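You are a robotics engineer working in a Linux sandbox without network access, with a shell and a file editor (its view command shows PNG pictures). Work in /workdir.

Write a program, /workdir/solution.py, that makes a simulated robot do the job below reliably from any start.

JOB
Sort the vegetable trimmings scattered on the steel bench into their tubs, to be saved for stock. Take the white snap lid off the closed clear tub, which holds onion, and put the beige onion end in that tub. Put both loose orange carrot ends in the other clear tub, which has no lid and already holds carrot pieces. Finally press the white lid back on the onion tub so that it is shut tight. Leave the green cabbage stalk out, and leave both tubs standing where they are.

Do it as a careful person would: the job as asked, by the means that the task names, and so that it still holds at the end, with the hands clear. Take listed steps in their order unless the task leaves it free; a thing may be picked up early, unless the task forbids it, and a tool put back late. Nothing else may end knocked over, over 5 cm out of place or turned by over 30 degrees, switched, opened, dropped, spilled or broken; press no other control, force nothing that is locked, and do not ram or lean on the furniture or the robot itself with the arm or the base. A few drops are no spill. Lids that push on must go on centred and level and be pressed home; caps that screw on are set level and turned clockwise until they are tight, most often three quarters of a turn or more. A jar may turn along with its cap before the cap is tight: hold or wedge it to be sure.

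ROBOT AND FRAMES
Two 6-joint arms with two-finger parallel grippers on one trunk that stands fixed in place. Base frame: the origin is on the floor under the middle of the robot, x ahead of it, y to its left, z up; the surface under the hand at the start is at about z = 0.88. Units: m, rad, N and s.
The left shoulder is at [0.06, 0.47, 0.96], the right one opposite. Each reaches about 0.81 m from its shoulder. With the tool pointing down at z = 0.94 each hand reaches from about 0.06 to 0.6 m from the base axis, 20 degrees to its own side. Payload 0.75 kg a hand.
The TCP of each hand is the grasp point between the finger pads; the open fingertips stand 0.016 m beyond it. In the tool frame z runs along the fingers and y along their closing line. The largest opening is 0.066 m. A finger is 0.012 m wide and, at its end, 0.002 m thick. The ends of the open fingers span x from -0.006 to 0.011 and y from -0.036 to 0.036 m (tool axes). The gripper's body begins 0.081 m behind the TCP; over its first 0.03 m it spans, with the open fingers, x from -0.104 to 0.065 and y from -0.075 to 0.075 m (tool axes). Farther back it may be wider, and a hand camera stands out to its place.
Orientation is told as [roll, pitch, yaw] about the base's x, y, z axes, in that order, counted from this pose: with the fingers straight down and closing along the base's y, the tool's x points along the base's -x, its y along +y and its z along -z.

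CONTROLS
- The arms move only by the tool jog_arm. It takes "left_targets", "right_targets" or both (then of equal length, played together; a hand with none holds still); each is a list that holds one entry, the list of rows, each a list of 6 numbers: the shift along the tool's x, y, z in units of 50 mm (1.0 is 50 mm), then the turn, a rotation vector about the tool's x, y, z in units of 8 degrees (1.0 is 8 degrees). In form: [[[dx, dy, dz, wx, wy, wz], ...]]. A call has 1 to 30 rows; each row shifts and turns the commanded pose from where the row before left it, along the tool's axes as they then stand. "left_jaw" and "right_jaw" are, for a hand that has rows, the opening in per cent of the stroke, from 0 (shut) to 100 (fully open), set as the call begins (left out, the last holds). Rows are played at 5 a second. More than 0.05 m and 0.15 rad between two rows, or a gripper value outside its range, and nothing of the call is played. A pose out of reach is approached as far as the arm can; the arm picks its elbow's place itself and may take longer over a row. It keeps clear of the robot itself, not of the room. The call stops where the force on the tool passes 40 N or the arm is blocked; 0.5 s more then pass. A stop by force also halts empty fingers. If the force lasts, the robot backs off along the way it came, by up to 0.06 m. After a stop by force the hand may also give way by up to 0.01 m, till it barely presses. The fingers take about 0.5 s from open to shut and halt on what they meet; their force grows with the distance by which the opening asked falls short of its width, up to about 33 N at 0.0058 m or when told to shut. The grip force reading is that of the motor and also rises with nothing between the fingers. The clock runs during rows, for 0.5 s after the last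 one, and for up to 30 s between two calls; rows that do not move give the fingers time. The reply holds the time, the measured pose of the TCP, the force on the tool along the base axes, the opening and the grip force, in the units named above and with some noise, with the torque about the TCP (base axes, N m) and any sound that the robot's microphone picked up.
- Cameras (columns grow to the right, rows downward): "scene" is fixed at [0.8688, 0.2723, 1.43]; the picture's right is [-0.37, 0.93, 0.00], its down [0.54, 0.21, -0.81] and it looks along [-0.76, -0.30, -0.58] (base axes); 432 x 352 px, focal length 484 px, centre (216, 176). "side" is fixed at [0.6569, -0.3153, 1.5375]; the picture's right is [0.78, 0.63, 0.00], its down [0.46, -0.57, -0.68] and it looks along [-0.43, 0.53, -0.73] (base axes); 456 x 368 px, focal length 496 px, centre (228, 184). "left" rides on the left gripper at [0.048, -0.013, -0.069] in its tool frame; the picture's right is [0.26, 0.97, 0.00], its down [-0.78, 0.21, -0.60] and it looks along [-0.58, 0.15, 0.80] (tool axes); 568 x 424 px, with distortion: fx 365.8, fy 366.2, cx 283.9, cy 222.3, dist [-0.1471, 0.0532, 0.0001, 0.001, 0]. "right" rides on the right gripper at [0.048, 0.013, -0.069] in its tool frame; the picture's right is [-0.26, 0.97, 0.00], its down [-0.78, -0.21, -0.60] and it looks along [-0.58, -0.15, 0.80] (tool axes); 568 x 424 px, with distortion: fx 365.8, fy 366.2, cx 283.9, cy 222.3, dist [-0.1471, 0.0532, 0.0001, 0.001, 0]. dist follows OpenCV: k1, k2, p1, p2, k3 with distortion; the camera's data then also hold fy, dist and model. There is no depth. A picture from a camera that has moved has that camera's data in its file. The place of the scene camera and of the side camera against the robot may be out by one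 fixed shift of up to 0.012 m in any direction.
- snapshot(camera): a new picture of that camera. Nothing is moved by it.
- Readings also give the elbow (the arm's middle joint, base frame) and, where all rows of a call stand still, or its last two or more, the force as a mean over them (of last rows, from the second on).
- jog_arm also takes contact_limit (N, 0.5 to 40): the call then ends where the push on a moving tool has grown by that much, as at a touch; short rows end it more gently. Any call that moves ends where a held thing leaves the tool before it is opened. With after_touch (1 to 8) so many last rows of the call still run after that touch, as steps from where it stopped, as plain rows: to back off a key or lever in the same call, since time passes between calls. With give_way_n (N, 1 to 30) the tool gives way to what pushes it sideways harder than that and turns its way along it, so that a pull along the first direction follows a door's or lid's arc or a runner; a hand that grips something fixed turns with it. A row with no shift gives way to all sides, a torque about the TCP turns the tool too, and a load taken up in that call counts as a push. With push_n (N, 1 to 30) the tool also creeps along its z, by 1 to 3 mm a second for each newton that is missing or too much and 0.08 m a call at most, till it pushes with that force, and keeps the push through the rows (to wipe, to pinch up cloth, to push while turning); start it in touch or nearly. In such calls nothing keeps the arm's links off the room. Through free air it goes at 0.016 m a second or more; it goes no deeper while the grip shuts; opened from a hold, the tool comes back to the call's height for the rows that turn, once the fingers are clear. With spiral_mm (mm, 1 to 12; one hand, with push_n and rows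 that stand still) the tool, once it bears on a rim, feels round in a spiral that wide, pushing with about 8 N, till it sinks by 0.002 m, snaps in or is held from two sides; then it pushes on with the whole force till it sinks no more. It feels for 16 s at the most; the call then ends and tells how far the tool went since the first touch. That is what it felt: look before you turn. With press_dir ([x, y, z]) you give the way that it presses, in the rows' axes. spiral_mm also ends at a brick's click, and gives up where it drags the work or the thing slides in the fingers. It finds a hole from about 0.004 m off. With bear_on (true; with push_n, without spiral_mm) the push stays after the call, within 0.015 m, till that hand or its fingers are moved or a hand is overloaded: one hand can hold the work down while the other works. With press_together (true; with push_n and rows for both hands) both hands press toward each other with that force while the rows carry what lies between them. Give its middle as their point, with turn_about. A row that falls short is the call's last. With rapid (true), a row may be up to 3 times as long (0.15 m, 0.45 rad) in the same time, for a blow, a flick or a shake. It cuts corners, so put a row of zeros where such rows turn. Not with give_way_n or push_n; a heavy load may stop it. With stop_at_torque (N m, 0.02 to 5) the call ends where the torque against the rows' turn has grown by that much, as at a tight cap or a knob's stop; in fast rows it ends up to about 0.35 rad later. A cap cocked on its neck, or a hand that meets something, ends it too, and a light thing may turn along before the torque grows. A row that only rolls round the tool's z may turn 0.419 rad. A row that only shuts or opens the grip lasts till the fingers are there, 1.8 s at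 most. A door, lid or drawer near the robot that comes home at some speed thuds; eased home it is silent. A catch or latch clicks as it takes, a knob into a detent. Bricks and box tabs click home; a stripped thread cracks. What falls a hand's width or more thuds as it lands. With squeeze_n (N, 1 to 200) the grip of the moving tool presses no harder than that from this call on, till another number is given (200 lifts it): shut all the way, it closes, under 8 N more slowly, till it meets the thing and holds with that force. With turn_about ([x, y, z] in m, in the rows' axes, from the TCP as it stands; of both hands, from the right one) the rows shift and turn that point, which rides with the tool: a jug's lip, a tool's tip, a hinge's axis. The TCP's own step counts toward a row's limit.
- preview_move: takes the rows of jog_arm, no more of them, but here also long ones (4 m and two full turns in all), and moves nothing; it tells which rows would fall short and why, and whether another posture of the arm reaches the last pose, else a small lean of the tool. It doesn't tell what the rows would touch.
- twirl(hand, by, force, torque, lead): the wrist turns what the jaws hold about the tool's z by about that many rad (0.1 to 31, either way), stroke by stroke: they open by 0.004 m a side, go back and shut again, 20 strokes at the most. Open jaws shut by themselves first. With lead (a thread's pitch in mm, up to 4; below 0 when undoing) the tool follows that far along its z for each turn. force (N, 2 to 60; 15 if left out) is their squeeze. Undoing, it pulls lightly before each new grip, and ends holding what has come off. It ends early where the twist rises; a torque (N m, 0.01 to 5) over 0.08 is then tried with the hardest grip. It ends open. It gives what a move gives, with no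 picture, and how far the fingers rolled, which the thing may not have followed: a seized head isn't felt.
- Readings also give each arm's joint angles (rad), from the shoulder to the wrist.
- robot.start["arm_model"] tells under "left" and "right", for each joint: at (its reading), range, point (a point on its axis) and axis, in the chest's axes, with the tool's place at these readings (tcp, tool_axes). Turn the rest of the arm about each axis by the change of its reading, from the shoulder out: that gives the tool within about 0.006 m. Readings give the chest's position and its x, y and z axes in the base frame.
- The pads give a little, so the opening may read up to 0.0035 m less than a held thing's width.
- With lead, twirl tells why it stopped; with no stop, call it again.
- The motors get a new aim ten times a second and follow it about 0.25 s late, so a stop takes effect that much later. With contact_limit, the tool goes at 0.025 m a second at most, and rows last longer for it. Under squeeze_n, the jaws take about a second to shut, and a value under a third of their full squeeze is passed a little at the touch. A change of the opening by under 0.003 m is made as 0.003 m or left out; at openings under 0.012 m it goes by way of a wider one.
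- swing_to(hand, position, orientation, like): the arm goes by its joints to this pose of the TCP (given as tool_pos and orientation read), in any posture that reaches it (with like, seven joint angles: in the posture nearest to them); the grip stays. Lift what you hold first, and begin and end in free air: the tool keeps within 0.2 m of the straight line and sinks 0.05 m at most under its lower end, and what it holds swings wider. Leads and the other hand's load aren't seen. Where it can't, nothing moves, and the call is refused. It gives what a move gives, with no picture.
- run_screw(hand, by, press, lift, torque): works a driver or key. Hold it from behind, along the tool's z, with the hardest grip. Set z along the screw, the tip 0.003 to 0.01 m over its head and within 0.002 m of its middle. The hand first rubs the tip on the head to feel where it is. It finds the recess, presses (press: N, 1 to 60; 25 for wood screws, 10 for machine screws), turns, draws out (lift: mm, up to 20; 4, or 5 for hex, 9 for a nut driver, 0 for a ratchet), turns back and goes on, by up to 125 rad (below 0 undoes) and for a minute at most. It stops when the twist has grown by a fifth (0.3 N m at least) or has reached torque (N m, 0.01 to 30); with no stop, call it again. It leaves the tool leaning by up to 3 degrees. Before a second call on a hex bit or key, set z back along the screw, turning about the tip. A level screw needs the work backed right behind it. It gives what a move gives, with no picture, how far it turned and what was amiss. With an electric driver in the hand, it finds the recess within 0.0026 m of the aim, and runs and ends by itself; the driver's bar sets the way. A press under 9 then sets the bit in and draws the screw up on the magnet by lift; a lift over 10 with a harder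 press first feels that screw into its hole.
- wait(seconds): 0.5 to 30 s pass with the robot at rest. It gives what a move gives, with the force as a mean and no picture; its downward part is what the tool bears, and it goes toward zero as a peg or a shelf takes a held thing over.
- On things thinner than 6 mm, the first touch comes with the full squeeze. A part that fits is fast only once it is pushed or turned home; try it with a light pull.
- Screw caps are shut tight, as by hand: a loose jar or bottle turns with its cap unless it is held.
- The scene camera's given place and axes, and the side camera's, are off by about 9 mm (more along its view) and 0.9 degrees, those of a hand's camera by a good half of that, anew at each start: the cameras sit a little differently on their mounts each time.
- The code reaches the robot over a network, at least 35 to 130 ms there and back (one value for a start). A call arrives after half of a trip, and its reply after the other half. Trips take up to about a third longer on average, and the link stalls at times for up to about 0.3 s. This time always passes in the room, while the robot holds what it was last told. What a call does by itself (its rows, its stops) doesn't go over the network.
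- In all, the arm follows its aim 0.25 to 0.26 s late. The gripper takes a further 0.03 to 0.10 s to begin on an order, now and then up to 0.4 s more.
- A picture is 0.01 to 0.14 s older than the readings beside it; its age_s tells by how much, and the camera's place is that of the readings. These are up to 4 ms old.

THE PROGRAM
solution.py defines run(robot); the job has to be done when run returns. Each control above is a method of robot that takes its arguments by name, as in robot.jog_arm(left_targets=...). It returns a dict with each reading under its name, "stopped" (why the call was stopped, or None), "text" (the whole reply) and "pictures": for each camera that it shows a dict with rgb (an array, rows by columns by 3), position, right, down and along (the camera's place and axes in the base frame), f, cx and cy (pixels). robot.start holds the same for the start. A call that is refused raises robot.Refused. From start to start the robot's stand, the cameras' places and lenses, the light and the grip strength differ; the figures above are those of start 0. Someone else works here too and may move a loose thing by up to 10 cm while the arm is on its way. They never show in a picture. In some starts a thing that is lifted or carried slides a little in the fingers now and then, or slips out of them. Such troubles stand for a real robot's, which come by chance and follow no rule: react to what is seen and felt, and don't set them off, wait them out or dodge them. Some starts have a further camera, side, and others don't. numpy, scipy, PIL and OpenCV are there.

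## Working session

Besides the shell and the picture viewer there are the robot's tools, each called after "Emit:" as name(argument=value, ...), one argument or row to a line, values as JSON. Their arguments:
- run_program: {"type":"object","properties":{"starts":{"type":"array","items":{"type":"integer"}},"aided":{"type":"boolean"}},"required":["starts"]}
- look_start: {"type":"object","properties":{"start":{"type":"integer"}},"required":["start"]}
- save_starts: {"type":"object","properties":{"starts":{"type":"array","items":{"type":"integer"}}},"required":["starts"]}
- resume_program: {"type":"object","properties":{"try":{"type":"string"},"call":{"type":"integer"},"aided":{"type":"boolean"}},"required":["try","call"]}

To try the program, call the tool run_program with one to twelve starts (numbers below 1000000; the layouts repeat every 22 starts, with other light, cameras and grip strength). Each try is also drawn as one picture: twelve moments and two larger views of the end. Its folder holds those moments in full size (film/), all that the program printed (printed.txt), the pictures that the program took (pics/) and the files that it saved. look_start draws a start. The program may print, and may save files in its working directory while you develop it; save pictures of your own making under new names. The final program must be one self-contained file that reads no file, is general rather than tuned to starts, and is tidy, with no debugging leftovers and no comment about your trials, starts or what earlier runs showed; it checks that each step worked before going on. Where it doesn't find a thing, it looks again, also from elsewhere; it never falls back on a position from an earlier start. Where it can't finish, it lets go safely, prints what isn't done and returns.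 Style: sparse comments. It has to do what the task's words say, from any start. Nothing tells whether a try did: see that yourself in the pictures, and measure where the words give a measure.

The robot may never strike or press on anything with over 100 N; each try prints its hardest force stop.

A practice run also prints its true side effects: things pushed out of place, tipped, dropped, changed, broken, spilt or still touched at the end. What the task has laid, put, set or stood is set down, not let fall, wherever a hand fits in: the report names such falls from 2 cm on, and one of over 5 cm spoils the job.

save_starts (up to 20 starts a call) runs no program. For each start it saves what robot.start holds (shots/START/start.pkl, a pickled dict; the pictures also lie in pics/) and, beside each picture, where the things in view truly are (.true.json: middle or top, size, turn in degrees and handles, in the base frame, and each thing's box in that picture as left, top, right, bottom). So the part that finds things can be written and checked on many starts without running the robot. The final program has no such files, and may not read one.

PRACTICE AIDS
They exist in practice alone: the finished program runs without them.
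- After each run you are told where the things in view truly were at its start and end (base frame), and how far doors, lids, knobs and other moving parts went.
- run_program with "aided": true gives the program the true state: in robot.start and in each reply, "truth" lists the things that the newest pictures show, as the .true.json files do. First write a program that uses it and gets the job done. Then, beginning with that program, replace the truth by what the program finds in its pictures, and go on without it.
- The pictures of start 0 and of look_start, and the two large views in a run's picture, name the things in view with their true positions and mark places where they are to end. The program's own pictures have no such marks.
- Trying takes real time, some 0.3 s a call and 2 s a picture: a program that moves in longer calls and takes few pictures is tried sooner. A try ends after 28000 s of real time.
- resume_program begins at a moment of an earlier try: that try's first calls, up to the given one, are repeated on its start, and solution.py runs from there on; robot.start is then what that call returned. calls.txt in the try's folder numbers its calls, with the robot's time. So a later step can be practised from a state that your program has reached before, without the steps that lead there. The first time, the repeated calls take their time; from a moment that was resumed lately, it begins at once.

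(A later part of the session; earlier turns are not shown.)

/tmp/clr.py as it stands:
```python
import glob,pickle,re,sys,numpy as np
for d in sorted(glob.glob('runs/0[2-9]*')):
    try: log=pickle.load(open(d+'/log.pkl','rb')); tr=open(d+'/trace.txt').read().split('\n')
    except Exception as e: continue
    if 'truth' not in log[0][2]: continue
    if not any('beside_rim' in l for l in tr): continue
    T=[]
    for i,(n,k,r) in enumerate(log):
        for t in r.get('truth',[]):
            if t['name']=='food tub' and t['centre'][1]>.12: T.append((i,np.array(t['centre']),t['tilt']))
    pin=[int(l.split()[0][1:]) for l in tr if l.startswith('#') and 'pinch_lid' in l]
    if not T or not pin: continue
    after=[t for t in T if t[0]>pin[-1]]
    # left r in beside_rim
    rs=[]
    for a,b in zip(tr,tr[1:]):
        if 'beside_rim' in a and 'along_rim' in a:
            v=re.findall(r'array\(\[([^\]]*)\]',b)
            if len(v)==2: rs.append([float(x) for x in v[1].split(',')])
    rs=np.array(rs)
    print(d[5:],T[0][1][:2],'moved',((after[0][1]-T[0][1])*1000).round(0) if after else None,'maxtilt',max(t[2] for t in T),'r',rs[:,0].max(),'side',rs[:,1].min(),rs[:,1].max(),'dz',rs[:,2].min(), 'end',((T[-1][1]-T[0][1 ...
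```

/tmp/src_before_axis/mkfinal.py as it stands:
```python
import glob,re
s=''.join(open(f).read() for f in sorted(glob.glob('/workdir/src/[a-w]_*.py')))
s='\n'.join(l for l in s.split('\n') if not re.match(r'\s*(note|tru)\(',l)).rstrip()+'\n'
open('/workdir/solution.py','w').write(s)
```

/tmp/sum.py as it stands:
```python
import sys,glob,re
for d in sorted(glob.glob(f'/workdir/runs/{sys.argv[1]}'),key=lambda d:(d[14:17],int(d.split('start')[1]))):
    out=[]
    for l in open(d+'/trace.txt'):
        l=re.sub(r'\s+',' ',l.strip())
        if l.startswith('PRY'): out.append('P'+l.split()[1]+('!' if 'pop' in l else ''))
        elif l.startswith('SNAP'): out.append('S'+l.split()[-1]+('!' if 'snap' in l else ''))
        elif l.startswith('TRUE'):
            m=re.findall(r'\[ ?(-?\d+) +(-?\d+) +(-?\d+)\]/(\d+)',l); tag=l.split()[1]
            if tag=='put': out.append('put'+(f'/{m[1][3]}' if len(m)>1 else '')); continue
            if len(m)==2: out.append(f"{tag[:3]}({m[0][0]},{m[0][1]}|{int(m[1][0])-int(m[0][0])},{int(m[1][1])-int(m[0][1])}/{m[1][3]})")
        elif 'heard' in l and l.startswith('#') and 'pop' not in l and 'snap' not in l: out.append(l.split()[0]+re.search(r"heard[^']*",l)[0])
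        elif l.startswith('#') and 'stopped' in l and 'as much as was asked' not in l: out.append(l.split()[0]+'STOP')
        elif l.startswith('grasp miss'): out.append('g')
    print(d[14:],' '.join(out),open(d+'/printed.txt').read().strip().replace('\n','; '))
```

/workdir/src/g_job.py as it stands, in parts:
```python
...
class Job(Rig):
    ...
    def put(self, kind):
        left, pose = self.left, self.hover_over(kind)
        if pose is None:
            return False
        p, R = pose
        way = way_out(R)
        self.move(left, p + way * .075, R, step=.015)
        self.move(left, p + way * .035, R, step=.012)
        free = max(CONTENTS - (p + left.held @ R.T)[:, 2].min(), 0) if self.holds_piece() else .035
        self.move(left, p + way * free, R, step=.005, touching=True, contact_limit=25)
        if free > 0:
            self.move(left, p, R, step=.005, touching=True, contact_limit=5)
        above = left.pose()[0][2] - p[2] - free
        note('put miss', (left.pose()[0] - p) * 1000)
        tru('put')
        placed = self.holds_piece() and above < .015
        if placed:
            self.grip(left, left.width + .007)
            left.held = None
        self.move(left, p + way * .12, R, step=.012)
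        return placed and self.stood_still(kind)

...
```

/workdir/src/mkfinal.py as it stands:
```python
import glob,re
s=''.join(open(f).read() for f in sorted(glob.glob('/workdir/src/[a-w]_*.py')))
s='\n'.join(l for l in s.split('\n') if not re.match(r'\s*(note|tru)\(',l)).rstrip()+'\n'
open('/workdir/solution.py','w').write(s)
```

Emit:
run_program(
  starts=[204,18,12,207,16,17],
  aided=true,
)

```text
start 204: the program ran to its end; ended at 383 s after 220 calls; force stops 0; side effects: none; picture: runs/046_start204/film.png
truly, at the start (base frame, m): food tub middle [0.45, -0.02, 0.921], turned 90.0 degrees; onion end middle [0.349, 0.059, 0.89], turned 90.0 degrees; carrot end middle [0.352, 0.153, 0.889], turned 91.0 degrees; food tub middle [0.45, 0.24, 0.921], turned 90.0 degrees; carrot end middle [0.455, 0.11, 0.888], turned 91.0 degrees; food tub lid middle [0.45, -0.02, 0.961], turned 90.0 degrees; ramekin middle [0.41, -0.16, 0.9], turned 90.0 degrees; peeled onion half middle [0.424, -0.02, 0.895], turned 90.0 degrees; old carrot piece middle [0.437, 0.238, 0.892], turned 101.0 degrees; peeled onion half middle [0.463, 0.002, 0.895], turned 90.0 degrees; old carrot piece middle [0.469, 0.246, 0.893], turned 101.0 degrees; cabbage stalk middle [0.371, 0.36, 0.89], turned 90.0 degrees; table spoon middle [0.623, 0.25, 0.885], turned -179.0 degrees; fork middle [0.627, 0.205, 0.885], turned 178.0 degrees
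truly, at the end (base frame, m): food tub middle [0.455, -0.031, 0.921], turned 96.0 degrees; onion end middle [0.486, -0.027, 0.897], turned 97.0 degrees; carrot end middle [0.455, 0.218, 0.907], turned 97.0 degrees; food tub middle [0.452, 0.241, 0.921], turned 90.0 degrees; carrot end middle [0.45, 0.263, 0.898], turned 115.0 degrees; cabbage stalk middle [0.371, 0.36, 0.89], turned 90.0 degrees; old carrot piece middle [0.437, 0.238, 0.892], turned 103.0 degrees; old carrot piece middle [0.468, 0.247, 0.893], turned 89.0 degrees; ramekin middle [0.41, -0.16, 0.9], turned 90.0 degrees; sponge middle [0.59, 0.44, 0.896]; table spoon middle [0.621, 0.34, 0.885], turned -177.0 degrees; table spoon middle [0.623, 0.25, 0.885], turned -179.0 degrees; fork middle [0.637, 0.295, 0.885], turned -177.0 degrees; food tub lid middle [0.455, -0.031, 0.961], turned 92.0 degrees; fork middle [0.627, 0.205, 0.885], turned 178.0 degrees; wiping cloth middle [0.601, 0.6, 0.883], its own corners [[0.658, 0.56, 0.881], [0.659, 0.565, 0.883], [0.658, 0.567, 0.884], [0.656, 0.562, 0.887]], 27% lying open

start 18: the program ran to its end; ended at 350 s after 217 calls; force stops 0; side effects: none; picture: runs/046_start18/film.png
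truly, at the start (base frame, m): food tub middle [0.45, -0.02, 0.921], turned 90.0 degrees; onion end middle [0.349, 0.059, 0.89], turned 90.0 degrees; carrot end middle [0.352, 0.153, 0.889], turned 91.0 degrees; food tub middle [0.45, 0.24, 0.921], turned 90.0 degrees; carrot end middle [0.455, 0.11, 0.888], turned 91.0 degrees; food tub lid middle [0.45, -0.02, 0.961], turned 90.0 degrees; peeled onion half middle [0.424, -0.02, 0.895], turned 90.0 degrees; old carrot piece middle [0.437, 0.238, 0.892], turned 101.0 degrees; ramekin middle [0.41, -0.16, 0.9], turned 90.0 degrees; old carrot piece middle [0.469, 0.246, 0.893], turned 101.0 degrees; cabbage stalk middle [0.371, 0.36, 0.89], turned 90.0 degrees; table spoon middle [0.623, 0.25, 0.885], turned -179.0 degrees; fork middle [0.627, 0.205, 0.885], turned 178.0 degrees; table spoon middle [0.621, 0.34, 0.885], turned -177.0 degrees; fork middle [0.637, 0.295, 0.885], turned -177.0 degrees
truly, at the end (base frame, m): food tub middle [0.443, -0.024, 0.921], turned 97.0 degrees; onion end middle [0.442, -0.037, 0.911], turned 118.0 degrees; carrot end middle [0.46, 0.243, 0.921], turned 86.0 degrees; food tub middle [0.451, 0.24, 0.921], turned 90.0 degrees; carrot end middle [0.451, 0.262, 0.899], turned 106.0 degrees; cabbage stalk middle [0.371, 0.36, 0.89], turned 90.0 degrees; old carrot piece middle [0.437, 0.238, 0.892], turned 104.0 degrees; old carrot piece middle [0.468, 0.246, 0.893], turned 88.0 degrees; ramekin middle [0.41, -0.16, 0.9], turned 90.0 degrees; sponge middle [0.59, 0.44, 0.896]; table spoon middle [0.621, 0.34, 0.885], turned -177.0 degrees; table spoon middle [0.623, 0.25, 0.885], turned -179.0 degrees; fork middle [0.637, 0.295, 0.885], turned -177.0 degrees; food tub lid middle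 [0.443, -0.024, 0.961], turned 100.0 degrees; fork middle [0.627, 0.205, 0.885], turned 178.0 degrees

start 12: the program ran to its end; ended at 349 s after 206 calls; force stops 0; side effects: none; picture: runs/046_start12/film.png
truly, at the start (base frame, m): food tub middle [0.45, -0.02, 0.921], turned 90.0 degrees; onion end middle [0.349, 0.059, 0.89], turned 90.0 degrees; carrot end middle [0.352, 0.153, 0.889], turned 91.0 degrees; food tub middle [0.45, 0.24, 0.921], turned 90.0 degrees; carrot end middle [0.455, 0.11, 0.888], turned 91.0 degrees; food tub lid middle [0.45, -0.02, 0.961], turned 90.0 degrees; old carrot piece middle [0.437, 0.238, 0.892], turned 101.0 degrees; ramekin middle [0.41, -0.16, 0.9], turned 90.0 degrees; old carrot piece middle [0.469, 0.246, 0.893], turned 101.0 degrees; peeled onion half middle [0.424, -0.02, 0.895], turned 90.0 degrees; cabbage stalk middle [0.371, 0.36, 0.89], turned 90.0 degrees; peeled onion half middle [0.463, -0.043, 0.895], turned 90.0 degrees; peeled onion half middle [0.463, 0.002, 0.895], turned 90.0 degrees; table spoon middle [0.623, 0.25, 0.885], turned -179.0 degrees; fork middle [0.627, 0.205, 0.885], turned 178.0 degrees; table spoon middle [0.621, 0.34, 0.885], turned -177.0 degrees
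truly, at the end (base frame, m): food tub middle [0.446, -0.026, 0.921], turned 97.0 degrees; onion end middle [0.447, -0.034, 0.91], turned 134.0 degrees; carrot end middle [0.455, 0.219, 0.903], turned 80.0 degrees; food tub middle [0.45, 0.241, 0.921], turned 90.0 degrees; carrot end middle [0.451, 0.263, 0.895], turned 113.0 degrees; cabbage stalk middle [0.371, 0.36, 0.89], turned 90.0 degrees; old carrot piece middle [0.434, 0.237, 0.892], turned 105.0 degrees; old carrot piece middle [0.476, 0.244, 0.893], turned 91.0 degrees; ramekin middle [0.41, -0.16, 0.9], turned 90.0 degrees; table spoon middle [0.621, 0.34, 0.885], turned -177.0 degrees; table spoon middle [0.623, 0.25, 0.885], turned -179.0 degrees; fork middle [0.637, 0.295, 0.885], turned -177.0 degrees; food tub lid middle [0.446, -0.026, 0.961], turned 97.0 degrees; fork middle [0.627, 0.205, 0.885], turned 178.0 degrees; dinner plate middle [0.65, -0.26, 0.892], turned 90.0 degrees

start 207: the program ran to its end; ended at 385 s after 234 calls; force stops 0; side effects: none; picture: runs/046_start207/film.png
truly, at the start (base frame, m): food tub middle [0.45, -0.02, 0.921], turned 90.0 degrees; onion end middle [0.349, 0.059, 0.89], turned 90.0 degrees; carrot end middle [0.352, 0.153, 0.889], turned 91.0 degrees; food tub middle [0.45, 0.24, 0.921], turned 90.0 degrees; carrot end middle [0.455, 0.11, 0.888], turned 91.0 degrees; food tub lid middle [0.45, -0.02, 0.961], turned 90.0 degrees; old carrot piece middle [0.437, 0.238, 0.892], turned 101.0 degrees; ramekin middle [0.41, -0.16, 0.9], turned 90.0 degrees; peeled onion half middle [0.424, -0.02, 0.895], turned 90.0 degrees; old carrot piece middle [0.469, 0.246, 0.893], turned 101.0 degrees; peeled onion half middle [0.463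, -0.043, 0.895], turned 90.0 degrees; cabbage stalk middle [0.371, 0.36, 0.89], turned 90.0 degrees; peeled onion half middle [0.463, 0.002, 0.895], turned 90.0 degrees; table spoon middle [0.623, 0.25, 0.885], turned -179.0 degrees; fork middle [0.627, 0.205, 0.885], turned 178.0 degrees; table spoon middle [0.621, 0.34, 0.885], turned -177.0 degrees
truly, at the end (base frame, m): food tub middle [0.447, -0.032, 0.921], turned 93.0 degrees; onion end middle [0.441, -0.047, 0.911], turned 125.0 degrees; carrot end middle [0.454, 0.224, 0.905], turned 92.0 degrees; food tub middle [0.45, 0.241, 0.921], turned 90.0 degrees; carrot end middle [0.449, 0.264, 0.894], turned 120.0 degrees; cabbage stalk middle [0.371, 0.36, 0.89], turned 90.0 degrees; old carrot piece middle [0.432, 0.236, 0.892], turned 109.0 degrees; old carrot piece middle [0.476, 0.24, 0.893], turned 90.0 degrees; ramekin middle [0.41, -0.16, 0.9], turned 90.0 degrees; sponge middle [0.59, 0.44, 0.896]; table spoon middle [0.621, 0.34, 0.885], turned -177.0 degrees; table spoon middle [0.623, 0.25, 0.885], turned -179.0 degrees; fork middle [0.637, 0.295, 0.885], turned -177.0 degrees; food tub lid middle [0.446, -0.032, 0.961], turned 99.0 degrees; fork middle [0.627, 0.205, 0.885], turned 178.0 degrees

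start 16: the program ran to its end; ended at 335 s after 194 calls; force stops 0; side effects: none; picture: runs/046_start16/film.png
truly, at the start (base frame, m): food tub middle [0.4, -0.02, 0.921], turned 90.0 degrees; onion end middle [0.299, 0.059, 0.89], turned 90.0 degrees; carrot end middle [0.302, 0.153, 0.889], turned 91.0 degrees; food tub middle [0.4, 0.24, 0.921], turned 90.0 degrees; carrot end middle [0.405, 0.11, 0.888], turned 91.0 degrees; food tub lid middle [0.4, -0.02, 0.961], turned 90.0 degrees; ramekin middle [0.36, -0.16, 0.9], turned 90.0 degrees; peeled onion half middle [0.374, -0.02, 0.895], turned 90.0 degrees; peeled onion half middle [0.413, 0.002, 0.895], turned 90.0 degrees; old carrot piece middle [0.387, 0.238, 0.892], turned 101.0 degrees; old carrot piece middle [0.419, 0.246, 0.893], turned 101.0 degrees; cabbage stalk middle [0.321, 0.36, 0.89], turned 90.0 degrees; fork middle [0.577, 0.205, 0.885], turned 178.0 degrees; table spoon middle [0.573, 0.25, 0.885], turned -179.0 degrees; dinner plate middle [0.6, -0.26, 0.892], turned 90.0 degrees
truly, at the end (base frame, m): food tub middle [0.404, -0.029, 0.921], turned 97.0 degrees; onion end middle [0.405, -0.035, 0.911], turned 141.0 degrees; carrot end middle [0.412, 0.248, 0.911], turned 67.0 degrees; food tub middle [0.4, 0.24, 0.921], turned 90.0 degrees; carrot end middle [0.4, 0.261, 0.894], turned 102.0 degrees; cabbage stalk middle [0.321, 0.36, 0.89], turned 90.0 degrees; old carrot piece middle [0.379, 0.236, 0.892], turned 112.0 degrees; old carrot piece middle [0.425, 0.242, 0.893], turned 88.0 degrees; ramekin middle [0.36, -0.16, 0.9], turned 90.0 degrees; sponge middle [0.54, 0.44, 0.896]; table spoon middle [0.571, 0.34, 0.885], turned -177.0 degrees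; table spoon middle [0.573, 0.25, 0.885], turned -179.0 degrees; fork middle [0.587, 0.295, 0.885], turned -177.0 degrees; food tub lid middle [0.404, -0.029, 0.961], turned 96.0 degrees; dinner plate middle [0.6, -0.26, 0.892], turned 90.0 degrees; fork middle [0.577, 0.205, 0.885], turned 178.0 degrees

start 17: the program ran to its end; ended at 339 s after 211 calls; force stops 0; side effects: none; picture: runs/046_start17/film.png
truly, at the start (base frame, m): food tub middle [0.4, 0.03, 0.921], turned 90.0 degrees; onion end middle [0.299, 0.109, 0.89], turned 90.0 degrees; carrot end middle [0.302, 0.203, 0.889], turned 91.0 degrees; food tub middle [0.4, 0.29, 0.921], turned 90.0 degrees; carrot end middle [0.405, 0.16, 0.888], turned 91.0 degrees; food tub lid middle [0.4, 0.03, 0.961], turned 90.0 degrees; old carrot piece middle [0.387, 0.288, 0.892], turned 101.0 degrees; old carrot piece middle [0.419, 0.296, 0.893], turned 101.0 degrees; peeled onion half middle [0.374, 0.03, 0.895], turned 90.0 degrees; peeled onion half middle [0.413, 0.052, 0.895], turned 90.0 degrees; cabbage stalk middle [0.321, 0.41, 0.89], turned 90.0 degrees; peeled onion half middle [0.413, 0.007, 0.895], turned 90.0 degrees; table spoon middle [0.573, 0.3, 0.885], turned -179.0 degrees; fork middle [0.577, 0.255, 0.885], turned 178.0 degrees; ramekin middle [0.36, -0.11, 0.9], turned 90.0 degrees; table spoon middle [0.571, 0.39, 0.885], turned -177.0 degrees
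truly, at the end (base frame, m): food tub middle [0.406, 0.027, 0.921], turned 97.0 degrees; onion end middle [0.407, 0.014, 0.911], turned 101.0 degrees; carrot end middle [0.403, 0.267, 0.907], turned 93.0 degrees; food tub middle [0.4, 0.29, 0.921], turned 90.0 degrees; carrot end middle [0.402, 0.311, 0.902], turned 95.0 degrees; cabbage stalk middle [0.321, 0.41, 0.89], turned 90.0 degrees; old carrot piece middle [0.386, 0.288, 0.892], turned 101.0 degrees; old carrot piece middle [0.417, 0.297, 0.893], turned 86.0 degrees; sponge middle [0.54, 0.49, 0.896]; table spoon middle [0.571, 0.39, 0.885], turned -177.0 degrees; table spoon middle [0.573, 0.3, 0.885], turned -179.0 degrees; ramekin middle [0.36, -0.11, 0.9], turned 90.0 degrees; fork middle [0.587, 0.345, 0.885], turned -177.0 degrees; fork middle [0.577, 0.255, 0.885], turned 178.0 degrees; food tub lid middle [0.406, 0.027, 0.961], turned 99.0 degrees; dinner plate middle [0.6, -0.21, 0.892], turned 90.0 degrees
```

```bash
cd /workdir; python3 /tmp/sum.py '046*' | cut -c1-600; grep -h facing runs/046*/trace.txt | cut -c1-150; python3 /tmp/clr.py | tail -6
```

```text
046_start12 P10 P12! pop(445,-22|0,0/0) g put/22 g put/30 g put/31 tou(446,-26|4,-18/30) ope(446,-26|5,-21/24) dow(446,-26|5,-26/7) out(446,-26|5,-26/7) nud(447,-25|0,0/0) S12! end(446,-26|0,0/0) 
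046_start16 P10! pop(406,-23|0,0/0) g put/23 g put/24 g put/24 tou(405,-26|4,-17/23) ope(405,-26|6,-20/15) dow(405,-26|7,-22/7) out(405,-26|7,-22/7) nud(406,-25|0,0/0) S12! end(404,-29|0,0/0) 
046_start17 P10 P12! pop(407,32|0,0/0) g put/17 g put/20 g put/22 tou(408,29|7,-21/22) ope(408,29|8,-23/13) dow(408,29|9,-26/8) out(408,29|9,-26/8) nud(409,28|0,1/0) S18! end(406,27|0,0/0) 
046_start18 P10 P12 P14! pop(445,-21|0,0/0) g put/19 put/21 g put/26 g put/28 tou(445,-22|8,-17/29) ope(445,-22|8,-19/27) dow(445,-22|10,-26/8) out(445,-22|10,-26/8) nud(445,-21|0,0/0) S15! end(443,-24|0,0/0) 
046_start204 P10! pop(459,-21|-1,0/0) g put/17 g put/23 g put/27 tou(461,-23|4,-15/29) ope(461,-23|5,-18/27) dow(461,-23|8,-24/8) out(461,-23|8,-24/8) nud(461,-22|2,3/4) nud(459,-23|1,1/3) nud(458,-27|-1,0/0) S15! end(455,-31|0,0/0) 
046_start207 P10 P12! pop(451,-24|0,0/0) g put/25 put/26 g put/28 g put/28 tou(451,-26|1,-19/28) ope(451,-26|1,-24/26) dow(451,-26|2,-29/7) out(451,-26|2,-29/7) nud(451,-26|1,3/4) nud(449,-29|0,0/0) S15! end(447,-32|-1,0/0) 
      facing -72 [-0.0064 -0.0041  0.0007  0.004   0.004 ]
      facing -72 [-0.0051 -0.002   0.0034  0.004   0.004 ]
      facing -72 [-0.0058 -0.003   0.0023  0.004   0.004 ]
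      facing -72 [-0.0068 -0.0049 -0.0003  0.0039  0.0039]
      facing -72 [-0.007  -0.0053 -0.001   0.0031  0.0031]
      facing -74 [-0.0029 -0.0006  0.004   0.004   0.004 ]
046_start12 [0.45 0.24] moved [0. 0. 0.] maxtilt 0 r 71.6 side -1.4 -0.0 dz -13.2 end [0. 1. 0.]
046_start16 [0.4  0.24] moved [0. 0. 0.] maxtilt 0 r 71.9 side -1.5 -0.1 dz -9.5 end [0. 0. 0.]
046_start17 [0.4  0.29] moved [0. 0. 0.] maxtilt 0 r 72.3 side -0.7 2.3 dz -7.5 end [0. 0. 0.]
046_start18 [0.45 0.24] moved [0. 0. 0.] maxtilt 0 r 72.2 side -1.2 1.1 dz -11.6 end [1. 0. 0.]
046_start204 [0.45 0.24] moved [0. 0. 0.] maxtilt 0 r 71.6 side -0.2 0.3 dz -11.3 end [2. 1. 0.]
046_start207 [0.45 0.24] moved [0. 0. 0.] maxtilt 0 r 72.5 side -1.1 1.3 dz -15.5 end [0. 1. 0.]
```

```bash
cd /workdir; for r in 046_start18 046_start207 045_start12; do echo == $r; python3 /tmp/tr.py $r 0 400 full | grep -A1 -E "hover_over|move<put|grip<put" | grep -v "^--" | cut -c1-150 | head -32; done; for r in 046_start12 046_start204 046_start18; do python3 /tmp/tr.py $r 0 400 full | grep -o -E "^#[0-9]+ [a-z]+ pic.*tub lid\[[^ ]*" | sed -E 's/ [a-z]+ pic.*tub lid//' | tr '\n' ' '; echo; done
```

```text
== 046_start18
#96 travel<hover_over left n=6 p=[0.4272,-0.0063,1.056] F=[-12.9,18.5,-7.4] w=0.0326 t=165.1
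#97 left pic onion end[.428,-.003,1.049]/13 tub lid[.439,-.213,1.046]/18
#98 move<put left n=3 p=[0.4328,-0.0184,1.0168] F=[2.7,-3.3,6.6] w=0.0326 t=166.8
#99 move<put left n=4 p=[0.4398,-0.0298,0.9768] F=[1.1,-2.7,6.0] w=0.0326 t=168.4
#100 move<put left n=7 p=[0.443,-0.0353,0.9779] F=[1.9,-4.4,-0.2] w=0.0326 t=169.8 stopped in row 3 (left hand): the force on the tool changed by as m
    put miss [-5.1713 3.1901 32.554 ]
#102 move<put left n=8 p=[0.4264,-0.0044,1.0522] F=[0.7,-1.5,-7.3] w=0.0326 t=172.0
    plan 13.2 10.2 lean 30 z 0.9455 stretch 0.5615
#103 travel<hover_over left n=1 p=[0.4228,-0.0062,1.0575] F=[0.9,0.0,-8.0] w=0.0326 t=176.1
#104 left pic onion end[.423,-.003,1.051]/13 tub lid[.439,-.214,1.044]/20
#105 move<put left n=3 p=[0.4336,-0.0166,1.0211] F=[2.0,-3.1,6.3] w=0.0326 t=177.7
#106 move<put left n=4 p=[0.4409,-0.029,0.9756] F=[-3.6,4.6,3.0] w=0.0326 t=179.1
#107 move<put left n=7 p=[0.447,-0.039,0.9441] F=[-11.1,12.9,-1.1] w=0.0326 t=181.0
    put miss [-1.1741 0.0375 -1.2842]
#109 grip<put left n=5 p=[0.4478,-0.0396,0.9448] F=[-7.1,9.6,0.8] w=0.0396 t=182.8
#110 move<put left n=11 p=[0.4239,-0.0031,1.0593] F=[-1.6,-0.6,-8.3] w=0.0396 t=185.6
#111 left pic onion end[.444,-.034,.912]/25 tub lid[.44,-.215,1.042]/23
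#127 travel<hover_over left n=10 p=[0.4524,0.2406,1.0549] F=[9.9,-7.5,1.5] w=0.0283 t=217.0
#128 left pic carrot end[.452,.248,1.047]/19 tub lid[.44,-.216,1.039]/26
#129 move<put left n=4 p=[0.4548,0.2391,0.9953] F=[1.2,-1.6,5.5] w=0.0283 t=218.7
#130 move<put left n=4 p=[0.4576,0.2377,0.9596] F=[2.3,-2.9,6.2] w=0.0281 t=220.0
#131 move<put left n=5 p=[0.4577,0.2385,0.9381] F=[2.1,-1.7,6.4] w=0.0281 t=221.6
#132 move<put left n=3 p=[0.4586,0.2385,0.9251] F=[3.6,-1.5,6.9] w=0.0281 t=222.8
    put miss [0.1217 0.479 0.8524]
#134 grip<put left n=5 p=[0.4585,0.2385,0.9236] F=[1.3,0.4,4.6] w=0.0353 t=224.4
#135 move<put left n=11 p=[0.4526,0.2412,1.044] F=[-0.6,0.8,-6.9] w=0.0351 t=227.2
#136 left pic carrot end[.448,.257,.903]/24
#148 travel<hover_over left n=5 p=[0.4504,0.2402,1.0431] F=[-13.7,8.6,-5.7] w=0.0299 t=251.3
#149 left pic carrot end[.448,.245,1.036]/13 tub lid[.441,-.217,1.037]/27
#150 move<put left n=3 p=[0.4566,0.2396,1.0015] F=[1.8,-1.9,6.0] w=0.0299 t=252.8
#151 move<put left n=4 p=[0.4571,0.2398,0.9594] F=[3.5,-1.4,4.9] w=0.0299 t=254.4
#152 move<put left n=5 p=[0.4582,0.2388,0.9369] F=[2.7,-1.8,6.1] w=0.0299 t=256.0
== 046_start207
#93 travel<hover_over left n=7 p=[0.4285,-0.0077,1.0629] F=[-14.7,19.9,-9.3] w=0.0325 t=162.1
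#94 left pic onion end[.433,-.007,1.051]/14 tub lid[.441,-.219,1.044]/25
#95 move<put left n=4 p=[0.438,-0.0183,1.017] F=[2.9,-1.8,6.1] w=0.0325 t=163.8
#96 move<put left n=4 p=[0.446,-0.0305,0.9802] F=[4.1,-3.1,6.1] w=0.0325 t=165.2
#97 move<put left n=7 p=[0.4477,-0.0317,0.9753] F=[-0.7,2.8,-3.1] w=0.0325 t=166.4 stopped in row 3 (left hand): the force on the tool changed by as m
    put miss [-6.2392 8.1519 27.0746]
#99 move<put left n=8 p=[0.4301,-0.0088,1.0543] F=[-0.5,-1.6,-9.9] w=0.0325 t=168.6
    plan 13.3 10.4 lean 30 z 0.945 stretch 0.5608
#100 travel<hover_over left n=1 p=[0.4286,-0.0076,1.0614] F=[19.6,-23.4,8.1] w=0.0325 t=172.6
#101 left pic onion end[.433,-.007,1.049]/14 tub lid[.441,-.22,1.043]/26
#102 move<put left n=4 p=[0.4363,-0.0178,1.0303] F=[2.2,-4.2,6.9] w=0.0325 t=174.4
#103 move<put left n=5 p=[0.4446,-0.0279,0.9742] F=[-9.2,11.9,-1.0] w=0.0325 t=175.9
#104 move<put left n=7 p=[0.4536,-0.0414,0.947] F=[-0.3,1.9,4.3] w=0.0325 t=177.9
    put miss [-0.4835 -1.6009 -1.1957]
#106 grip<put left n=5 p=[0.4538,-0.0419,0.9468] F=[4.1,-4.6,4.9] w=0.0395 t=179.8
#107 move<put left n=11 p=[0.4281,-0.0092,1.0647] F=[0.1,-0.1,-9.0] w=0.0395 t=182.5
#108 left pic onion end[.445,-.041,.911]/30
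#126 travel<hover_over left n=9 p=[0.4503,0.2393,1.0471] F=[18.6,-12.3,6.4] w=0.028 t=214.7
#127 left pic carrot end[.451,.248,1.037]/21 tub lid[.441,-.221,1.041]/28
#128 move<put left n=4 p=[0.4491,0.2387,0.99] F=[1.8,-0.7,6.6] w=0.028 t=216.5
#129 move<put left n=3 p=[0.4526,0.2373,0.9558] F=[1.4,-1.6,6.4] w=0.028 t=217.6
#130 move<put left n=4 p=[0.4539,0.2381,0.9379] F=[3.0,-0.9,5.7] w=0.028 t=219.0
#131 move<put left n=4 p=[0.4543,0.2381,0.9205] F=[2.4,-0.9,5.9] w=0.0276 t=220.4
    put miss [-0.4334 0.3669 -0.2054]
#133 grip<put left n=5 p=[0.4538,0.2383,0.9188] F=[-7.5,4.4,1.6] w=0.0347 t=222.2
#134 move<put left n=11 p=[0.4459,0.2382,1.0424] F=[0.3,-0.9,-8.8] w=0.0347 t=225.0
#135 left pic carrot end[.447,.263,.898]/35
#147 travel<hover_over left n=5 p=[0.4481,0.2363,1.0474] F=[-0.9,-0.1,-6.8] w=0.0297 t=248.4
#148 left pic carrot end[.451,.243,1.039]/13 tub lid[.442,-.221,1.041]/28
#149 move<put left n=4 p=[0.4472,0.2391,0.9984] F=[0.1,-0.6,4.7] w=0.0297 t=250.2
#150 move<put left n=4 p=[0.4523,0.2379,0.9606] F=[1.8,-1.3,5.7] w=0.0297 t=251.5
#151 move<put left n=5 p=[0.4535,0.2389,0.9382] F=[2.4,-1.0,6.6] w=0.0297 t=253.1
== 045_start12
#93 travel<hover_over left n=12 p=[0.4368,-0.0065,1.0616] F=[-3.8,3.6,0.4] w=0.0327 t=170.7
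#94 left pic onion end[.439,-.005,1.051]/24 tub lid[.452,-.218,1.047]/19
#97 travel<hover_over left n=6 p=[0.4342,-0.0024,1.0645] F=[-15.5,19.1,-10.8] w=0.0327 t=179.6
#98 left pic onion end[.437,-.001,1.054]/23 tub lid[.452,-.219,1.046]/21
#99 move<put left n=4 p=[0.4458,-0.0165,1.0177] F=[3.3,-2.7,6.1] w=0.0327 t=181.7
#100 move<put left n=4 p=[0.4539,-0.0266,0.9818] F=[1.9,-2.9,6.0] w=0.0327 t=183.1
#101 move<put left n=7 p=[0.4557,-0.029,0.9687] F=[-7.2,7.9,-5.3] w=0.0327 t=184.5 stopped in row 4 (left hand): the force on the tool changed by as m
    put miss [-5.7065 6.5846 19.9358]
#103 move<put left n=9 p=[0.4374,-0.0034,1.0577] F=[0.5,-1.4,-7.8] w=0.0327 t=187.2
    plan 14.6 11.1 lean 30 z 0.9462 stretch 0.5636
#104 travel<hover_over left n=1 p=[0.4344,-0.0027,1.0609] F=[18.5,-22.3,7.9] w=0.0327 t=191.8
#105 left pic onion end[.436,-.001,1.05]/22 tub lid[.452,-.22,1.045]/22
#106 move<put left n=4 p=[0.4448,-0.0162,1.0236] F=[-0.3,0.3,3.7] w=0.0327 t=193.8
#107 move<put left n=4 p=[0.4553,-0.0275,0.9798] F=[-4.2,6.3,1.6] w=0.0327 t=195.2
#108 move<put left n=7 p=[0.465,-0.0401,0.9558] F=[-12.4,15.9,-1.5] w=0.0327 t=197.4
    put miss [1.9697 -2.7033 7.0224]
#110 grip<put left n=5 p=[0.4658,-0.0412,0.9562] F=[-3.7,5.4,1.8] w=0.0395 t=199.3
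#111 move<put left n=10 p=[0.4381,-0.0042,1.0657] F=[0.4,-1.5,-7.9] w=0.0395 t=202.0
#112 left pic onion end[.459,-.036,.91]/17 tub lid[.452,-.22,1.045]/23
#130 travel<hover_over left n=10 p=[0.4453,0.2367,1.0432] F=[16.8,-12.0,6.4] w=0.0281 t=237.4
#131 left pic carrot end[.445,.247,1.033]/21 tub lid[.453,-.221,1.043]/25
#132 move<put left n=4 p=[0.4517,0.2393,0.9928] F=[1.5,-1.5,5.4] w=0.0281 t=239.3
#133 move<put left n=4 p=[0.4535,0.239,0.9558] F=[2.2,-1.6,5.7] w=0.0281 t=240.7
#134 move<put left n=4 p=[0.4561,0.2375,0.9391] F=[2.7,-0.5,6.1] w=0.0281 t=242.2
#135 move<put left n=4 p=[0.4557,0.2373,0.9211] F=[1.3,-0.6,6.2] w=0.0277 t=243.6
    put miss [-0.496 -0.0863 0.0269]
#137 grip<put left n=5 p=[0.4556,0.2373,0.9209] F=[-1.1,1.0,-0.4] w=0.035 t=245.9
#138 move<put left n=11 p=[0.4479,0.2387,1.0425] F=[1.6,-0.4,-9.6] w=0.035 t=248.8
#139 left pic carrot end[.449,.266,.897]/40 tub lid[.453,-.221,1.042]/25
#151 travel<hover_over left n=5 p=[0.4503,0.2371,1.0382] F=[-14.9,8.9,-5.7] w=0.03 t=274.1
#152 left pic carrot end[.452,.243,1.03]/14 tub lid[.453,-.222,1.041]/27
#153 move<put left n=3 p=[0.4522,0.2371,1.0123] F=[16.9,-10.9,4.6] w=0.03 t=275.9
#3[.45,-.02,.961]/0 #49[.445,-.022,.961]/0 #58[.445,-.022,.962]/0 #77[.438,-.215,1.046]/17 #79[.438,-.215,1.046]/18 #83[.437,-.215,1.046]/18 #85[.437,-.216,1.046]/19 #94[.437,-.217,1.046]/21 #98[.437,-.217,1.046]/22 #101[.437,-.218,1.045]/23 #107[.437,-.218,1.045]/24 #109[.437,-.219,1.044]/24 #111[.437,-.219,1.044]/25 #118[.438,-.222,1.04]/30 #126[.438,-.222,1.04]/31 #139[.439,-.222,1.04]/31 #157[.45,-.046,1.01]/31 #159[.452,-.042,1.0]/30 #161[.45,-.044,.983]/30 #163[.451,-.047,.978]/24 #167[.451,-.052,.965]/7 #186[.447,-.025,.962]/0 #201[.446,-.026,.961]/0 
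#3[.45,-.02,.961]/0 #49[.458,-.021,.962]/0 #68[.452,-.209,1.045]/14 #72[.452,-.21,1.045]/14 #79[.451,-.211,1.046]/16 #83[.451,-.211,1.046]/17 #86[.451,-.212,1.045]/17 #90[.451,-.212,1.045]/18 #96[.451,-.212,1.045]/19 #98[.451,-.213,1.045]/19 #105[.451,-.213,1.043]/22 #110[.451,-.214,1.043]/23 #113[.451,-.214,1.042]/23 #115[.451,-.214,1.042]/24 #117[.451,-.215,1.042]/24 #119[.451,-.215,1.041]/24 #126[.451,-.216,1.04]/26 #131[.451,-.216,1.039]/27 #134[.451,-.216,1.039]/28 #138[.451,-.217,1.038]/28 #142[.452,-.217,1.037]/29 #144[.467,-.04,1.009]/29 #146[.465,-.038,.994]/29 #148[.465,-.038,.987]/29 #150[.466,-.041,.98]/27 #154[.469,-.047,.965]/8 #173[.463,-.019,.965]/4 #186[.46,-.022,.964]/3 #199[.457,-.027,.962]/0 #215[.455,-.031,.961]/0 
#3[.45,-.02,.961]/0 #58[.447,-.02,.961]/0 #67[.445,-.021,.962]/0 #86[.44,-.211,1.047]/15 #90[.44,-.212,1.046]/15 #97[.439,-.213,1.046]/18 #101[.439,-.214,1.045]/19 #104[.439,-.214,1.044]/20 #108[.44,-.215,1.043]/21 #111[.44,-.215,1.042]/23 #115[.44,-.215,1.041]/24 #117[.44,-.216,1.041]/24 #119[.44,-.216,1.04]/24 #121[.44,-.216,1.04]/25 #128[.44,-.216,1.039]/26 #133[.44,-.217,1.039]/26 #138[.441,-.217,1.038]/26 #142[.441,-.217,1.038]/27 #149[.441,-.217,1.037]/27 #154[.441,-.218,1.037]/28 #157[.441,-.218,1.036]/29 #167[.451,-.042,1.006]/29 #169[.451,-.039,.998]/29 #171[.453,-.039,.988]/29 #173[.453,-.041,.98]/27 #177[.455,-.048,.965]/8 #212[.443,-.024,.961]/0 
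```

```bash
cd /workdir; cat > /tmp/lat.py <<'E'
import glob,re,sys,numpy as np
for d in sorted(sum((glob.glob('runs/'+g) for g in sys.argv[1:]),[])):
    L=open(d+'/trace.txt').read().split('\n'); rims=[]; out=[]
    for i,l in enumerate(L):
        if l.strip().startswith('rim'):
            v=re.findall(r'array\(\[([^\]]*)\]',l)
            if len(v)==2: rims.append([[float(x) for x in u.split(',')] for u in v])
        if l.strip().startswith('PRY'):
            near=next((m for m in L[i:i+8] if m.strip().startswith('near')),None)
            v=[[float(x) for x in u.split(',')] for u in re.findall(r'array\(\[([^\]]*)\]',near)]
            r=np.array(rims); k=-5 if len(r)>=7 else -4
            # chord offset (+ = tips toward +x) at touch, lift, squeeze
            off=[(-r[j,0,1]+r[j,1,1])/2 for j in (-4,-3,-2)]
            out.append(f"P{l.split()[1]} off{np.round(off,0).astype(int).tolist()} dx{(v[0][0]+v[2][0])/2:+.0f}".replace(', ',','))
    print(d[5:],' | '.join(out))
E
python3 /tmp/lat.py '041*' '043*' '044*' '045*' '046*'
```

```text
041_start100 P10 off[1,0,0] dx-3 | P12 off[0,-2,-2] dx-0
041_start103 P10 off[0,1,0] dx-4 | P12 off[1,1,0] dx-1
041_start106 P10 off[0,0,1] dx-3 | P12 off[0,0,-1] dx+2 | P14 off[0,0,0] dx-2
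041_start17 P10 off[0,-2,-1] dx+2 | P12 off[0,0,-1] dx-2 | P14 off[0,-1,0] dx-0
041_start18 P10 off[0,0,0] dx-2 | P12 off[-1,-1,-1] dx-0
041_start19 P10 off[0,-1,1] dx-4 | P12 off[0,-2,-1] dx+0 | P14 off[0,-1,-1] dx+0
041_start20 P10 off[0,-1,0] dx+1
041_start21 P10 off[0,0,1] dx-3 | P12 off[0,-1,-1] dx-0
043_start203 P10 off[0,0,0] dx-1
043_start204 P10 off[0,1,-2] dx-1 | P12 off[0,-2,-1] dx+1
043_start205 P10 off[1,1,1] dx-2
044_start204 P10 off[0,0,-2] dx-0 | P12 off[0,-1,0] dx+2
044_start207 P10 off[0,-1,-2] dx+1 | P12 off[-1,-1,-1] dx+3 | P14 off[0,0,-1] dx+0
045_start12 P10 off[0,0,-1] dx-1 | P12 off[0,-2,0] dx+8
045_start16 P10 off[0,-1,0] dx-1 | P12 off[0,0,-1] dx-2 | P14 off[1,1,0] dx-7
045_start17 P10 off[1,0,-1] dx+5 | P12 off[0,-1,0] dx-5
045_start18 P10 off[1,0,0] dx-1 | P12 off[1,0,0] dx-2
045_start204 P10 off[-1,-1,-1] dx-0
045_start207 P10 off[1,0,0] dx+7
046_start12 P10 off[0,-1,0] dx-5 | P12 off[1,0,0] dx-1
046_start16 P10 off[0,0,1] dx+5
046_start17 P10 off[1,1,0] dx+5 | P12 off[-1,-2,0] dx+3
046_start18 P10 off[1,1,0] dx-0 | P12 off[2,0,0] dx-2 | P14 off[1,0,0] dx-3
046_start204 P10 off[0,-1,-1] dx+8
046_start207 P10 off[0,0,-1] dx+1 | P12 off[0,1,-1] dx-0
```

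```bash
cd /workdir; for r in 045_start204 045_start207; do echo == $r; python3 /tmp/tr.py $r 39 52 full | cut -c1-235 | sed -E 's/along_rim<//; s/ w=0.06[0-9]*//g; s/ n=[0-9]+//g'; done; python3 /tmp/tr.py 045_start16 51 60 full | cut -c1-235 | sed -E 's/along_rim<//; s/ w=0.06[0-9]*//g; s/ n=[0-9]+//g'
```

```text
== 045_start204
#39 beside_rim left p=[0.412,0.0513,0.9744] F=[-11.1,8.8,3.0] right p=[0.4717,-0.0973,0.9845] F=[19.3,7.6,-2.8] t=74.0
    rim (4,0.072,-0.008,14,0) [([72. ,-0.1,-12.8]),([71.3,1. ,-7.3])]
#40 right pic 
#41 left pic 
    near [(([0.3,-0.2,-0.2]),(0.92),([0.2,0.5])),(([0.6,0.2,-1.2]),(0.91),([0.1,0.4]))]
#42 pry left p=[0.4079,0.0505,0.9678] F=[3.0,-3.8,5.9] right p=[0.4728,-0.0991,0.9887] F=[2.8,1.4,4.1] t=78.7
    rim (3,0.07,-0.01,8,0) [([70. ,-0.8,-7.7]),([69.4,-0.6,-10.5])]
#43 pry left p=[0.4112,0.0452,0.9659] F=[-8.2,9.4,1.7] right p=[0.4702,-0.0923,0.9866] F=[-12.2,-5.9,4.0] t=79.9
    rim (3,0.063,-0.01,8,0) [([62.7,0.5,-9.7]),([63.4,1.5,-12.6])]
#44 pry left p=[0.4117,0.0381,0.9697] F=[-11.4,11.1,2.2] right p=[0.4671,-0.085,0.9856] F=[-14.9,-7.7,2.9] t=81.3
    rim (3,0.056,-0.01,8,0) [([54.9,1.9,-10.7]),([56.3,-0.1,-8.7])]
#45 pry left p=[0.4127,0.0385,0.977] F=[-1.9,1.6,-9.9] right p=[0.4679,-0.0863,0.9954] F=[-1.9,1.4,-9.1] t=82.8
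    rim (4,0.056,0.001,8,0) [([56.3,1.4,-0.9]),([56.5,0.2,-1.4])]
#46 pry left p=[0.4126,0.0332,0.98] F=[-17.1,23.3,2.4] right p=[0.4685,-0.0865,0.998] F=[0.6,-12.0,-8.3] t=84.1
    rim (3,0.054,0.001,8,10) [([53.4,0.6,1.7]),([54.6,-1.2,1.6])]
#47 pry left p=[0.411,0.032,0.9697] F=[2.6,-2.8,5.6] right p=[0.4685,-0.089,0.9859] F=[3.9,2.9,4.3] t=86.8  ['heard: pop']
    rim (4,0.055,-0.009,8,0) [([56.1,1.5,-10.5]),([54.1,-2.8,-8.9])]
    PRY 10 0.054 heard: pop
#48 beside_rim left p=[0.4104,0.052,0.9712] F=[9.9,-8.5,-7.2] right p=[0.4716,-0.0983,0.9902] F=[-2.9,-0.7,-8.0] t=88.3
    rim (4,0.072,-0.008,14,0) [([72.6,0.3,-6.9]),([72.4,-0.8,-9.1])]
#49 right pic right tub[.48,-.009,.921]/0 tub lid[.496,.012,.965]/8
#50 left pic left tub[.48,-.009,.921]/0
    near [(([6.4,6.9,4.1]),(0.52),([-1.5,-1.7])),(([-6.9,-2. ,-2.9]),(0.35),([-1.6,-8.7]))]
#51 scene pic scene tub[.48,-.009,.921]/0
    TRUE popped tub[480 -9 921]/0 lid[496 12 965]/8
#52 move<shift left p=[0.4045,0.0672,0.9714] F=[12.3,-11.6,-4.9] t=93.3
== 045_start207
#39 beside_rim left p=[0.4322,0.0645,0.9889] F=[1.4,-2.9,7.3] right p=[0.4763,-0.1017,0.9916] F=[7.4,3.8,-2.8] t=71.9
    rim (4,0.072,-0.008,14,0) [([72. ,0. ,-9.2]),([70.8,0.1,-7.2])]
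#40 right pic 
#41 left pic 
    near [(([-1.7,1.7,0.4]),(0.96),([0.1,0.3])),(([0.5,-0.3,-0. ]),(0.93),([-0.2,1.3]))]
#42 pry left p=[0.4321,0.0668,0.9844] F=[2.4,-2.2,6.8] right p=[0.4734,-0.1016,0.9904] F=[2.7,2.6,5.1] t=76.9
    rim (3,0.07,-0.01,8,0) [([69.4,2. ,-9.9]),([70.2,-0.1,-10.1])]
#43 pry left p=[0.4349,0.0608,0.9824] F=[-11.5,9.3,3.6] right p=[0.4755,-0.0934,0.9934] F=[-16.9,-8.1,1.5] t=78.0
    rim (3,0.063,-0.01,8,0) [([61.7,-2.7,-6.9]),([63.8,0.7,-12.1])]
#44 pry left p=[0.4376,0.0548,0.9831] F=[-11.2,9.4,4.0] right p=[0.4724,-0.0877,0.9901] F=[4.1,1.2,4.8] t=79.2
    rim (3,0.056,-0.01,8,0) [([55.6,-0. ,-10.2]),([57. ,1.5,-11.3])]
#45 pry left p=[0.4373,0.0542,0.9885] F=[0.9,1.8,-10.7] right p=[0.4714,-0.0883,0.9957] F=[1.8,1.8,-6.7] t=80.6
    rim (4,0.056,0.001,8,0) [([56.2,1.4,-4.6]),([56.8,1. ,-6.2])]
#46 pry left p=[0.4373,0.0505,0.9953] F=[-8.4,19.2,-7.3] right p=[0.4712,-0.0878,0.9977] F=[15.1,-9.3,-7.7] t=81.7
    rim (3,0.054,0.001,8,10) [([53.9,0.7,-2.6]),([54.6,-0.1,0.7])]
#47 pry left p=[0.4352,0.0474,0.9968] F=[1.4,-3.6,10.5] right p=[0.4718,-0.0891,0.991] F=[3.2,1.8,4.9] t=84.5  ['heard: pop']
    rim (4,0.055,-0.009,8,0) [([55.4,0.4,-9.4]),([51.5,-3. ,3.1])]
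    PRY 10 0.0542 heard: pop
#48 beside_rim left p=[0.4317,0.0634,0.9955] F=[8.8,-7.6,-1.1] right p=[0.4753,-0.1001,0.9864] F=[-2.5,-0.8,-7.1] t=85.9
    rim (4,0.072,-0.008,14,0) [([72.7,-0.2,-14.8]),([69.7,-1.2,0. ])]
#49 right pic right tub[.476,.004,.932]/15 tub lid[.478,.012,.976]/12
#50 left pic left tub[.476,.004,.932]/16 tub lid[.478,.013,.976]/12
    near [(([4.9,0.9,-0.2]),(0.5),([-2.8,-2.8])),(([9. ,-1.7,2.2]),(0.38),([-2.1,-10.1]))]
#51 scene pic scene tub[.476,.004,.933]/16 tub lid[.477,.013,.976]/13
    TRUE popped tub[476 4 933]/16 lid[477 13 976]/13
#52 move<shift left p=[0.4272,0.0798,0.984] F=[12.8,-11.6,-5.6] t=90.5
#51 pry left p=[0.3694,0.0518,0.9908] F=[1.0,-1.6,5.8] right p=[0.4405,-0.1121,1.0022] F=[3.7,1.5,5.6] t=94.9
    rim (3,0.07,-0.01,8,0) [([69.7,-1.6,-8.9]),([70.9,-0.2,-9.7])]
#52 pry left p=[0.3723,0.0434,0.9917] F=[-8.2,9.5,2.4] right p=[0.4372,-0.1057,1.0015] F=[-9.5,-4.6,2.4] t=96.3
    rim (3,0.063,-0.01,8,0) [([62.8,0.4,-9.6]),([61.9,-0. ,-8.7])]
#53 pry left p=[0.374,0.0382,0.9905] F=[-8.1,9.2,3.5] right p=[0.4354,-0.0984,1.0005] F=[-13.7,-7.2,2.2] t=97.5
    rim (3,0.056,-0.01,8,0) [([55.4,0.4,-10.6]),([56.4,-0.1,-9.9])]
#54 pry left p=[0.3729,0.0365,1.0023] F=[1.4,0.4,-9.4] right p=[0.4355,-0.0999,1.0118] F=[2.6,1.2,-9.1] t=99.0
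    rim (4,0.056,0.001,8,0) [([56.9,0.2,0.5]),([54.9,-1.8,2.2])]
#55 pry left p=[0.3704,0.0254,1.0079] F=[-8.2,13.0,3.5] right p=[0.4249,-0.0909,1.0126] F=[-12.3,-8.3,2.8] t=100.4
    rim (3,0.054,0.001,8,12) [([41.5,9.2,1.5]),([48.5,-7.6,8.1])]
    PRY 12 0.045
#56 beside_rim left p=[0.3683,0.0494,1.001] F=[6.8,-7.7,-2.2] right p=[0.4371,-0.1104,1.0048] F=[0.7,0.4,-8.1] t=101.8
    rim (4,0.072,-0.008,14,0) [([72.5,0.3,-7.3]),([71.9,-2.1,0.9])]
#57 right pic right tub[.389,-.002,.935]/22 tub lid[.387,.013,.973]/22
#58 left pic left tub[.389,-.002,.935]/22 tub lid[.386,.012,.973]/22
    near [(([0.7,0.4,-3.5]),(0.49),([-3.3,-1.4])),(([-4.2,8.2,2.5]),(0.38),([-13. ,-4.1]))]
#59 scene pic scene tub[.388,-.002,.935]/22 tub lid[.386,.013,.973]/22
    TRUE popped tub[388 -2 935]/22 lid[386 13 973]/22
#60 move<shift left p=[0.3651,0.065,0.9945] F=[8.9,-9.2,-3.5] t=106.4
```

```bash
cd /workdir; sed -i 's/touching=True, contact_limit=25)/touching=True, contact_limit=35)/' src/g_job.py; python3 src/mkfinal.py; python3 -m py_compile solution.py && cp solution.py /tmp/final_b.py; diff /tmp/final_a.py solution.py; python3 -m pyflakes solution.py 2>/dev/null; grep -n "open(\|pickle\|truth\|note(\|tru(" solution.py
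```

```text
91c91
<         self.held = None
---
>         self.held, self.facing = None, -90 * self.side
666,667c666,667
<         """A picture with the target clear of the fingers; the tool leans as far as the reach needs."""
<         sight = arm.eye.R @ unit([0, -.3, 1])
---
>         """A picture with the target clear of the fingers and their load; the tool leans as far as the reach needs."""
>         sight = arm.eye.R @ unit([0 if arm.held is None else .5, -.3, 1])
681d680
< INWARD = {'left': -80, 'right': 100}
687c686
<     return heading(INWARD[arm.name])
---
>     return heading(arm.facing)
743c742
<     def see_open_tub(self, view, centre, least=60):
---
>     def see_open_tub(self, view, centre):
745c744
<         return at_height(fit.centre, LID_Z) if fit.good and len(fit.points) > least else None
---
>         return at_height(fit.centre, LID_Z) if fit.good and len(fit.points) > (36 if fit.share > .8 else 55) else None
748c747
<         """Looks where the tub was last, then all over the bench."""
---
>         """Looks where the tub was last, then all over the bench, and once more with an empty hand."""
762a762,764
>         if self.holds_piece():
>             self.set_down_piece()
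>             return self.find_open_tub(kind)
787c789
<         R = pointing(INWARD[arm.name], dip, -90 * arm.side)
---
>         R = pointing(arm.facing, dip, -90 * arm.side)
789a792,800
>     def choose_sides(self):
>         """Turns the line between the two hands till their bodies clear the other tub."""
>         def gap_facing(az):
>             self.left.facing, self.right.facing = az, az + 180
>             poses = [self.rim_pose(arm, self.tubs['onion'], .073, -.012, 14) for arm in self.arms]
>             return min(.004, *(clearance(p + hand_points(OPEN) @ R.T, self.solids(but='onion')) for p, R in poses))
> 
>         gap_facing(max((-80, -77, -74, -72, -86, -92, -98), key=gap_facing))
> 
816a828
>         self.choose_sides()
836,837c848,849
<                 self.shift(arm, -inward(arm) * .02, step=.007, jaw=OPEN)
<                 self.shift(arm, -inward(arm) * .02 + UP * .09)
---
>                 self.shift(arm, -inward(arm) * .016, step=.006, jaw=OPEN)
>                 self.shift(arm, UP * .09)
884c896
<                 self.shift(self.right, -inward(self.right) * .2, step=.015)
---
>                 self.shift(self.right, heading(-90) * .2, step=.015)
954a967,968
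>             if not self.holds_piece():
>                 break
958,960c972
<             if not self.holds_piece():
<                 break
<             seen = self.see_open_tub(self.look(left), tub, least=45)
---
>             seen = self.see_open_tub(self.look(left), tub)
978c990
<         self.move(left, p + way * free, R, step=.005, touching=True, contact_limit=25)
---
>         self.move(left, p + way * free, R, step=.005, touching=True, contact_limit=35)
991c1003
<         seen = self.see_open_tub(self.look(self.left), tub, least=45)
---
>         seen = self.see_open_tub(self.look(self.left), tub)
1029c1041
<         R = pointing(INWARD['right'], 8, 90)
---
>         R = pointing(self.right.facing, 8, 90)
1066c1078
<                 self.along_rim(braced, (rows, r, -.018, 25, 0), free=True)
---
>                 self.along_rim(braced, (rows, r, -.018, 35, 0), free=True)
1073c1085
<             self.along_rim(braced, (4, .085, -.016, 25, 0), STAND_OFF)
---
>             self.along_rim(braced, (4, .08, -.012, 35, 0), STAND_OFF)
1124,1128c1136,1146
<     def clear_hands(self):
<         """Sets down whatever is still held and takes both hands away."""
<         def return_lid():
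<             if self.holds_lid():
<                 self.lay_lid(self.tubs['onion'])
---
>     def set_down_lid(self):
>         """Lays the lid on its tub or, without one, on whatever is where the tub stood."""
>         if not self.holds_lid():
>             return
>         try:
>             self.lay_lid(self.find_open_tub('onion'))
>         except Failed:
>             p, R = at_height(self.home, BENCH + .06) - inward(self.right) * .06, pointing(self.right.facing, 20, 90)
>             self.move(self.right, p + UP * .12, R)
>             self.move(self.right, p, R, step=.005, touching=True, contact_limit=5)
>             self.grip(self.right, .03)
1130c1148,1149
<         for step in (self.set_down_piece, return_lid, self.leave_rim):
---
>     def clear_hands(self):
>         for step in (self.set_down_piece, self.set_down_lid, self.leave_rim):
```

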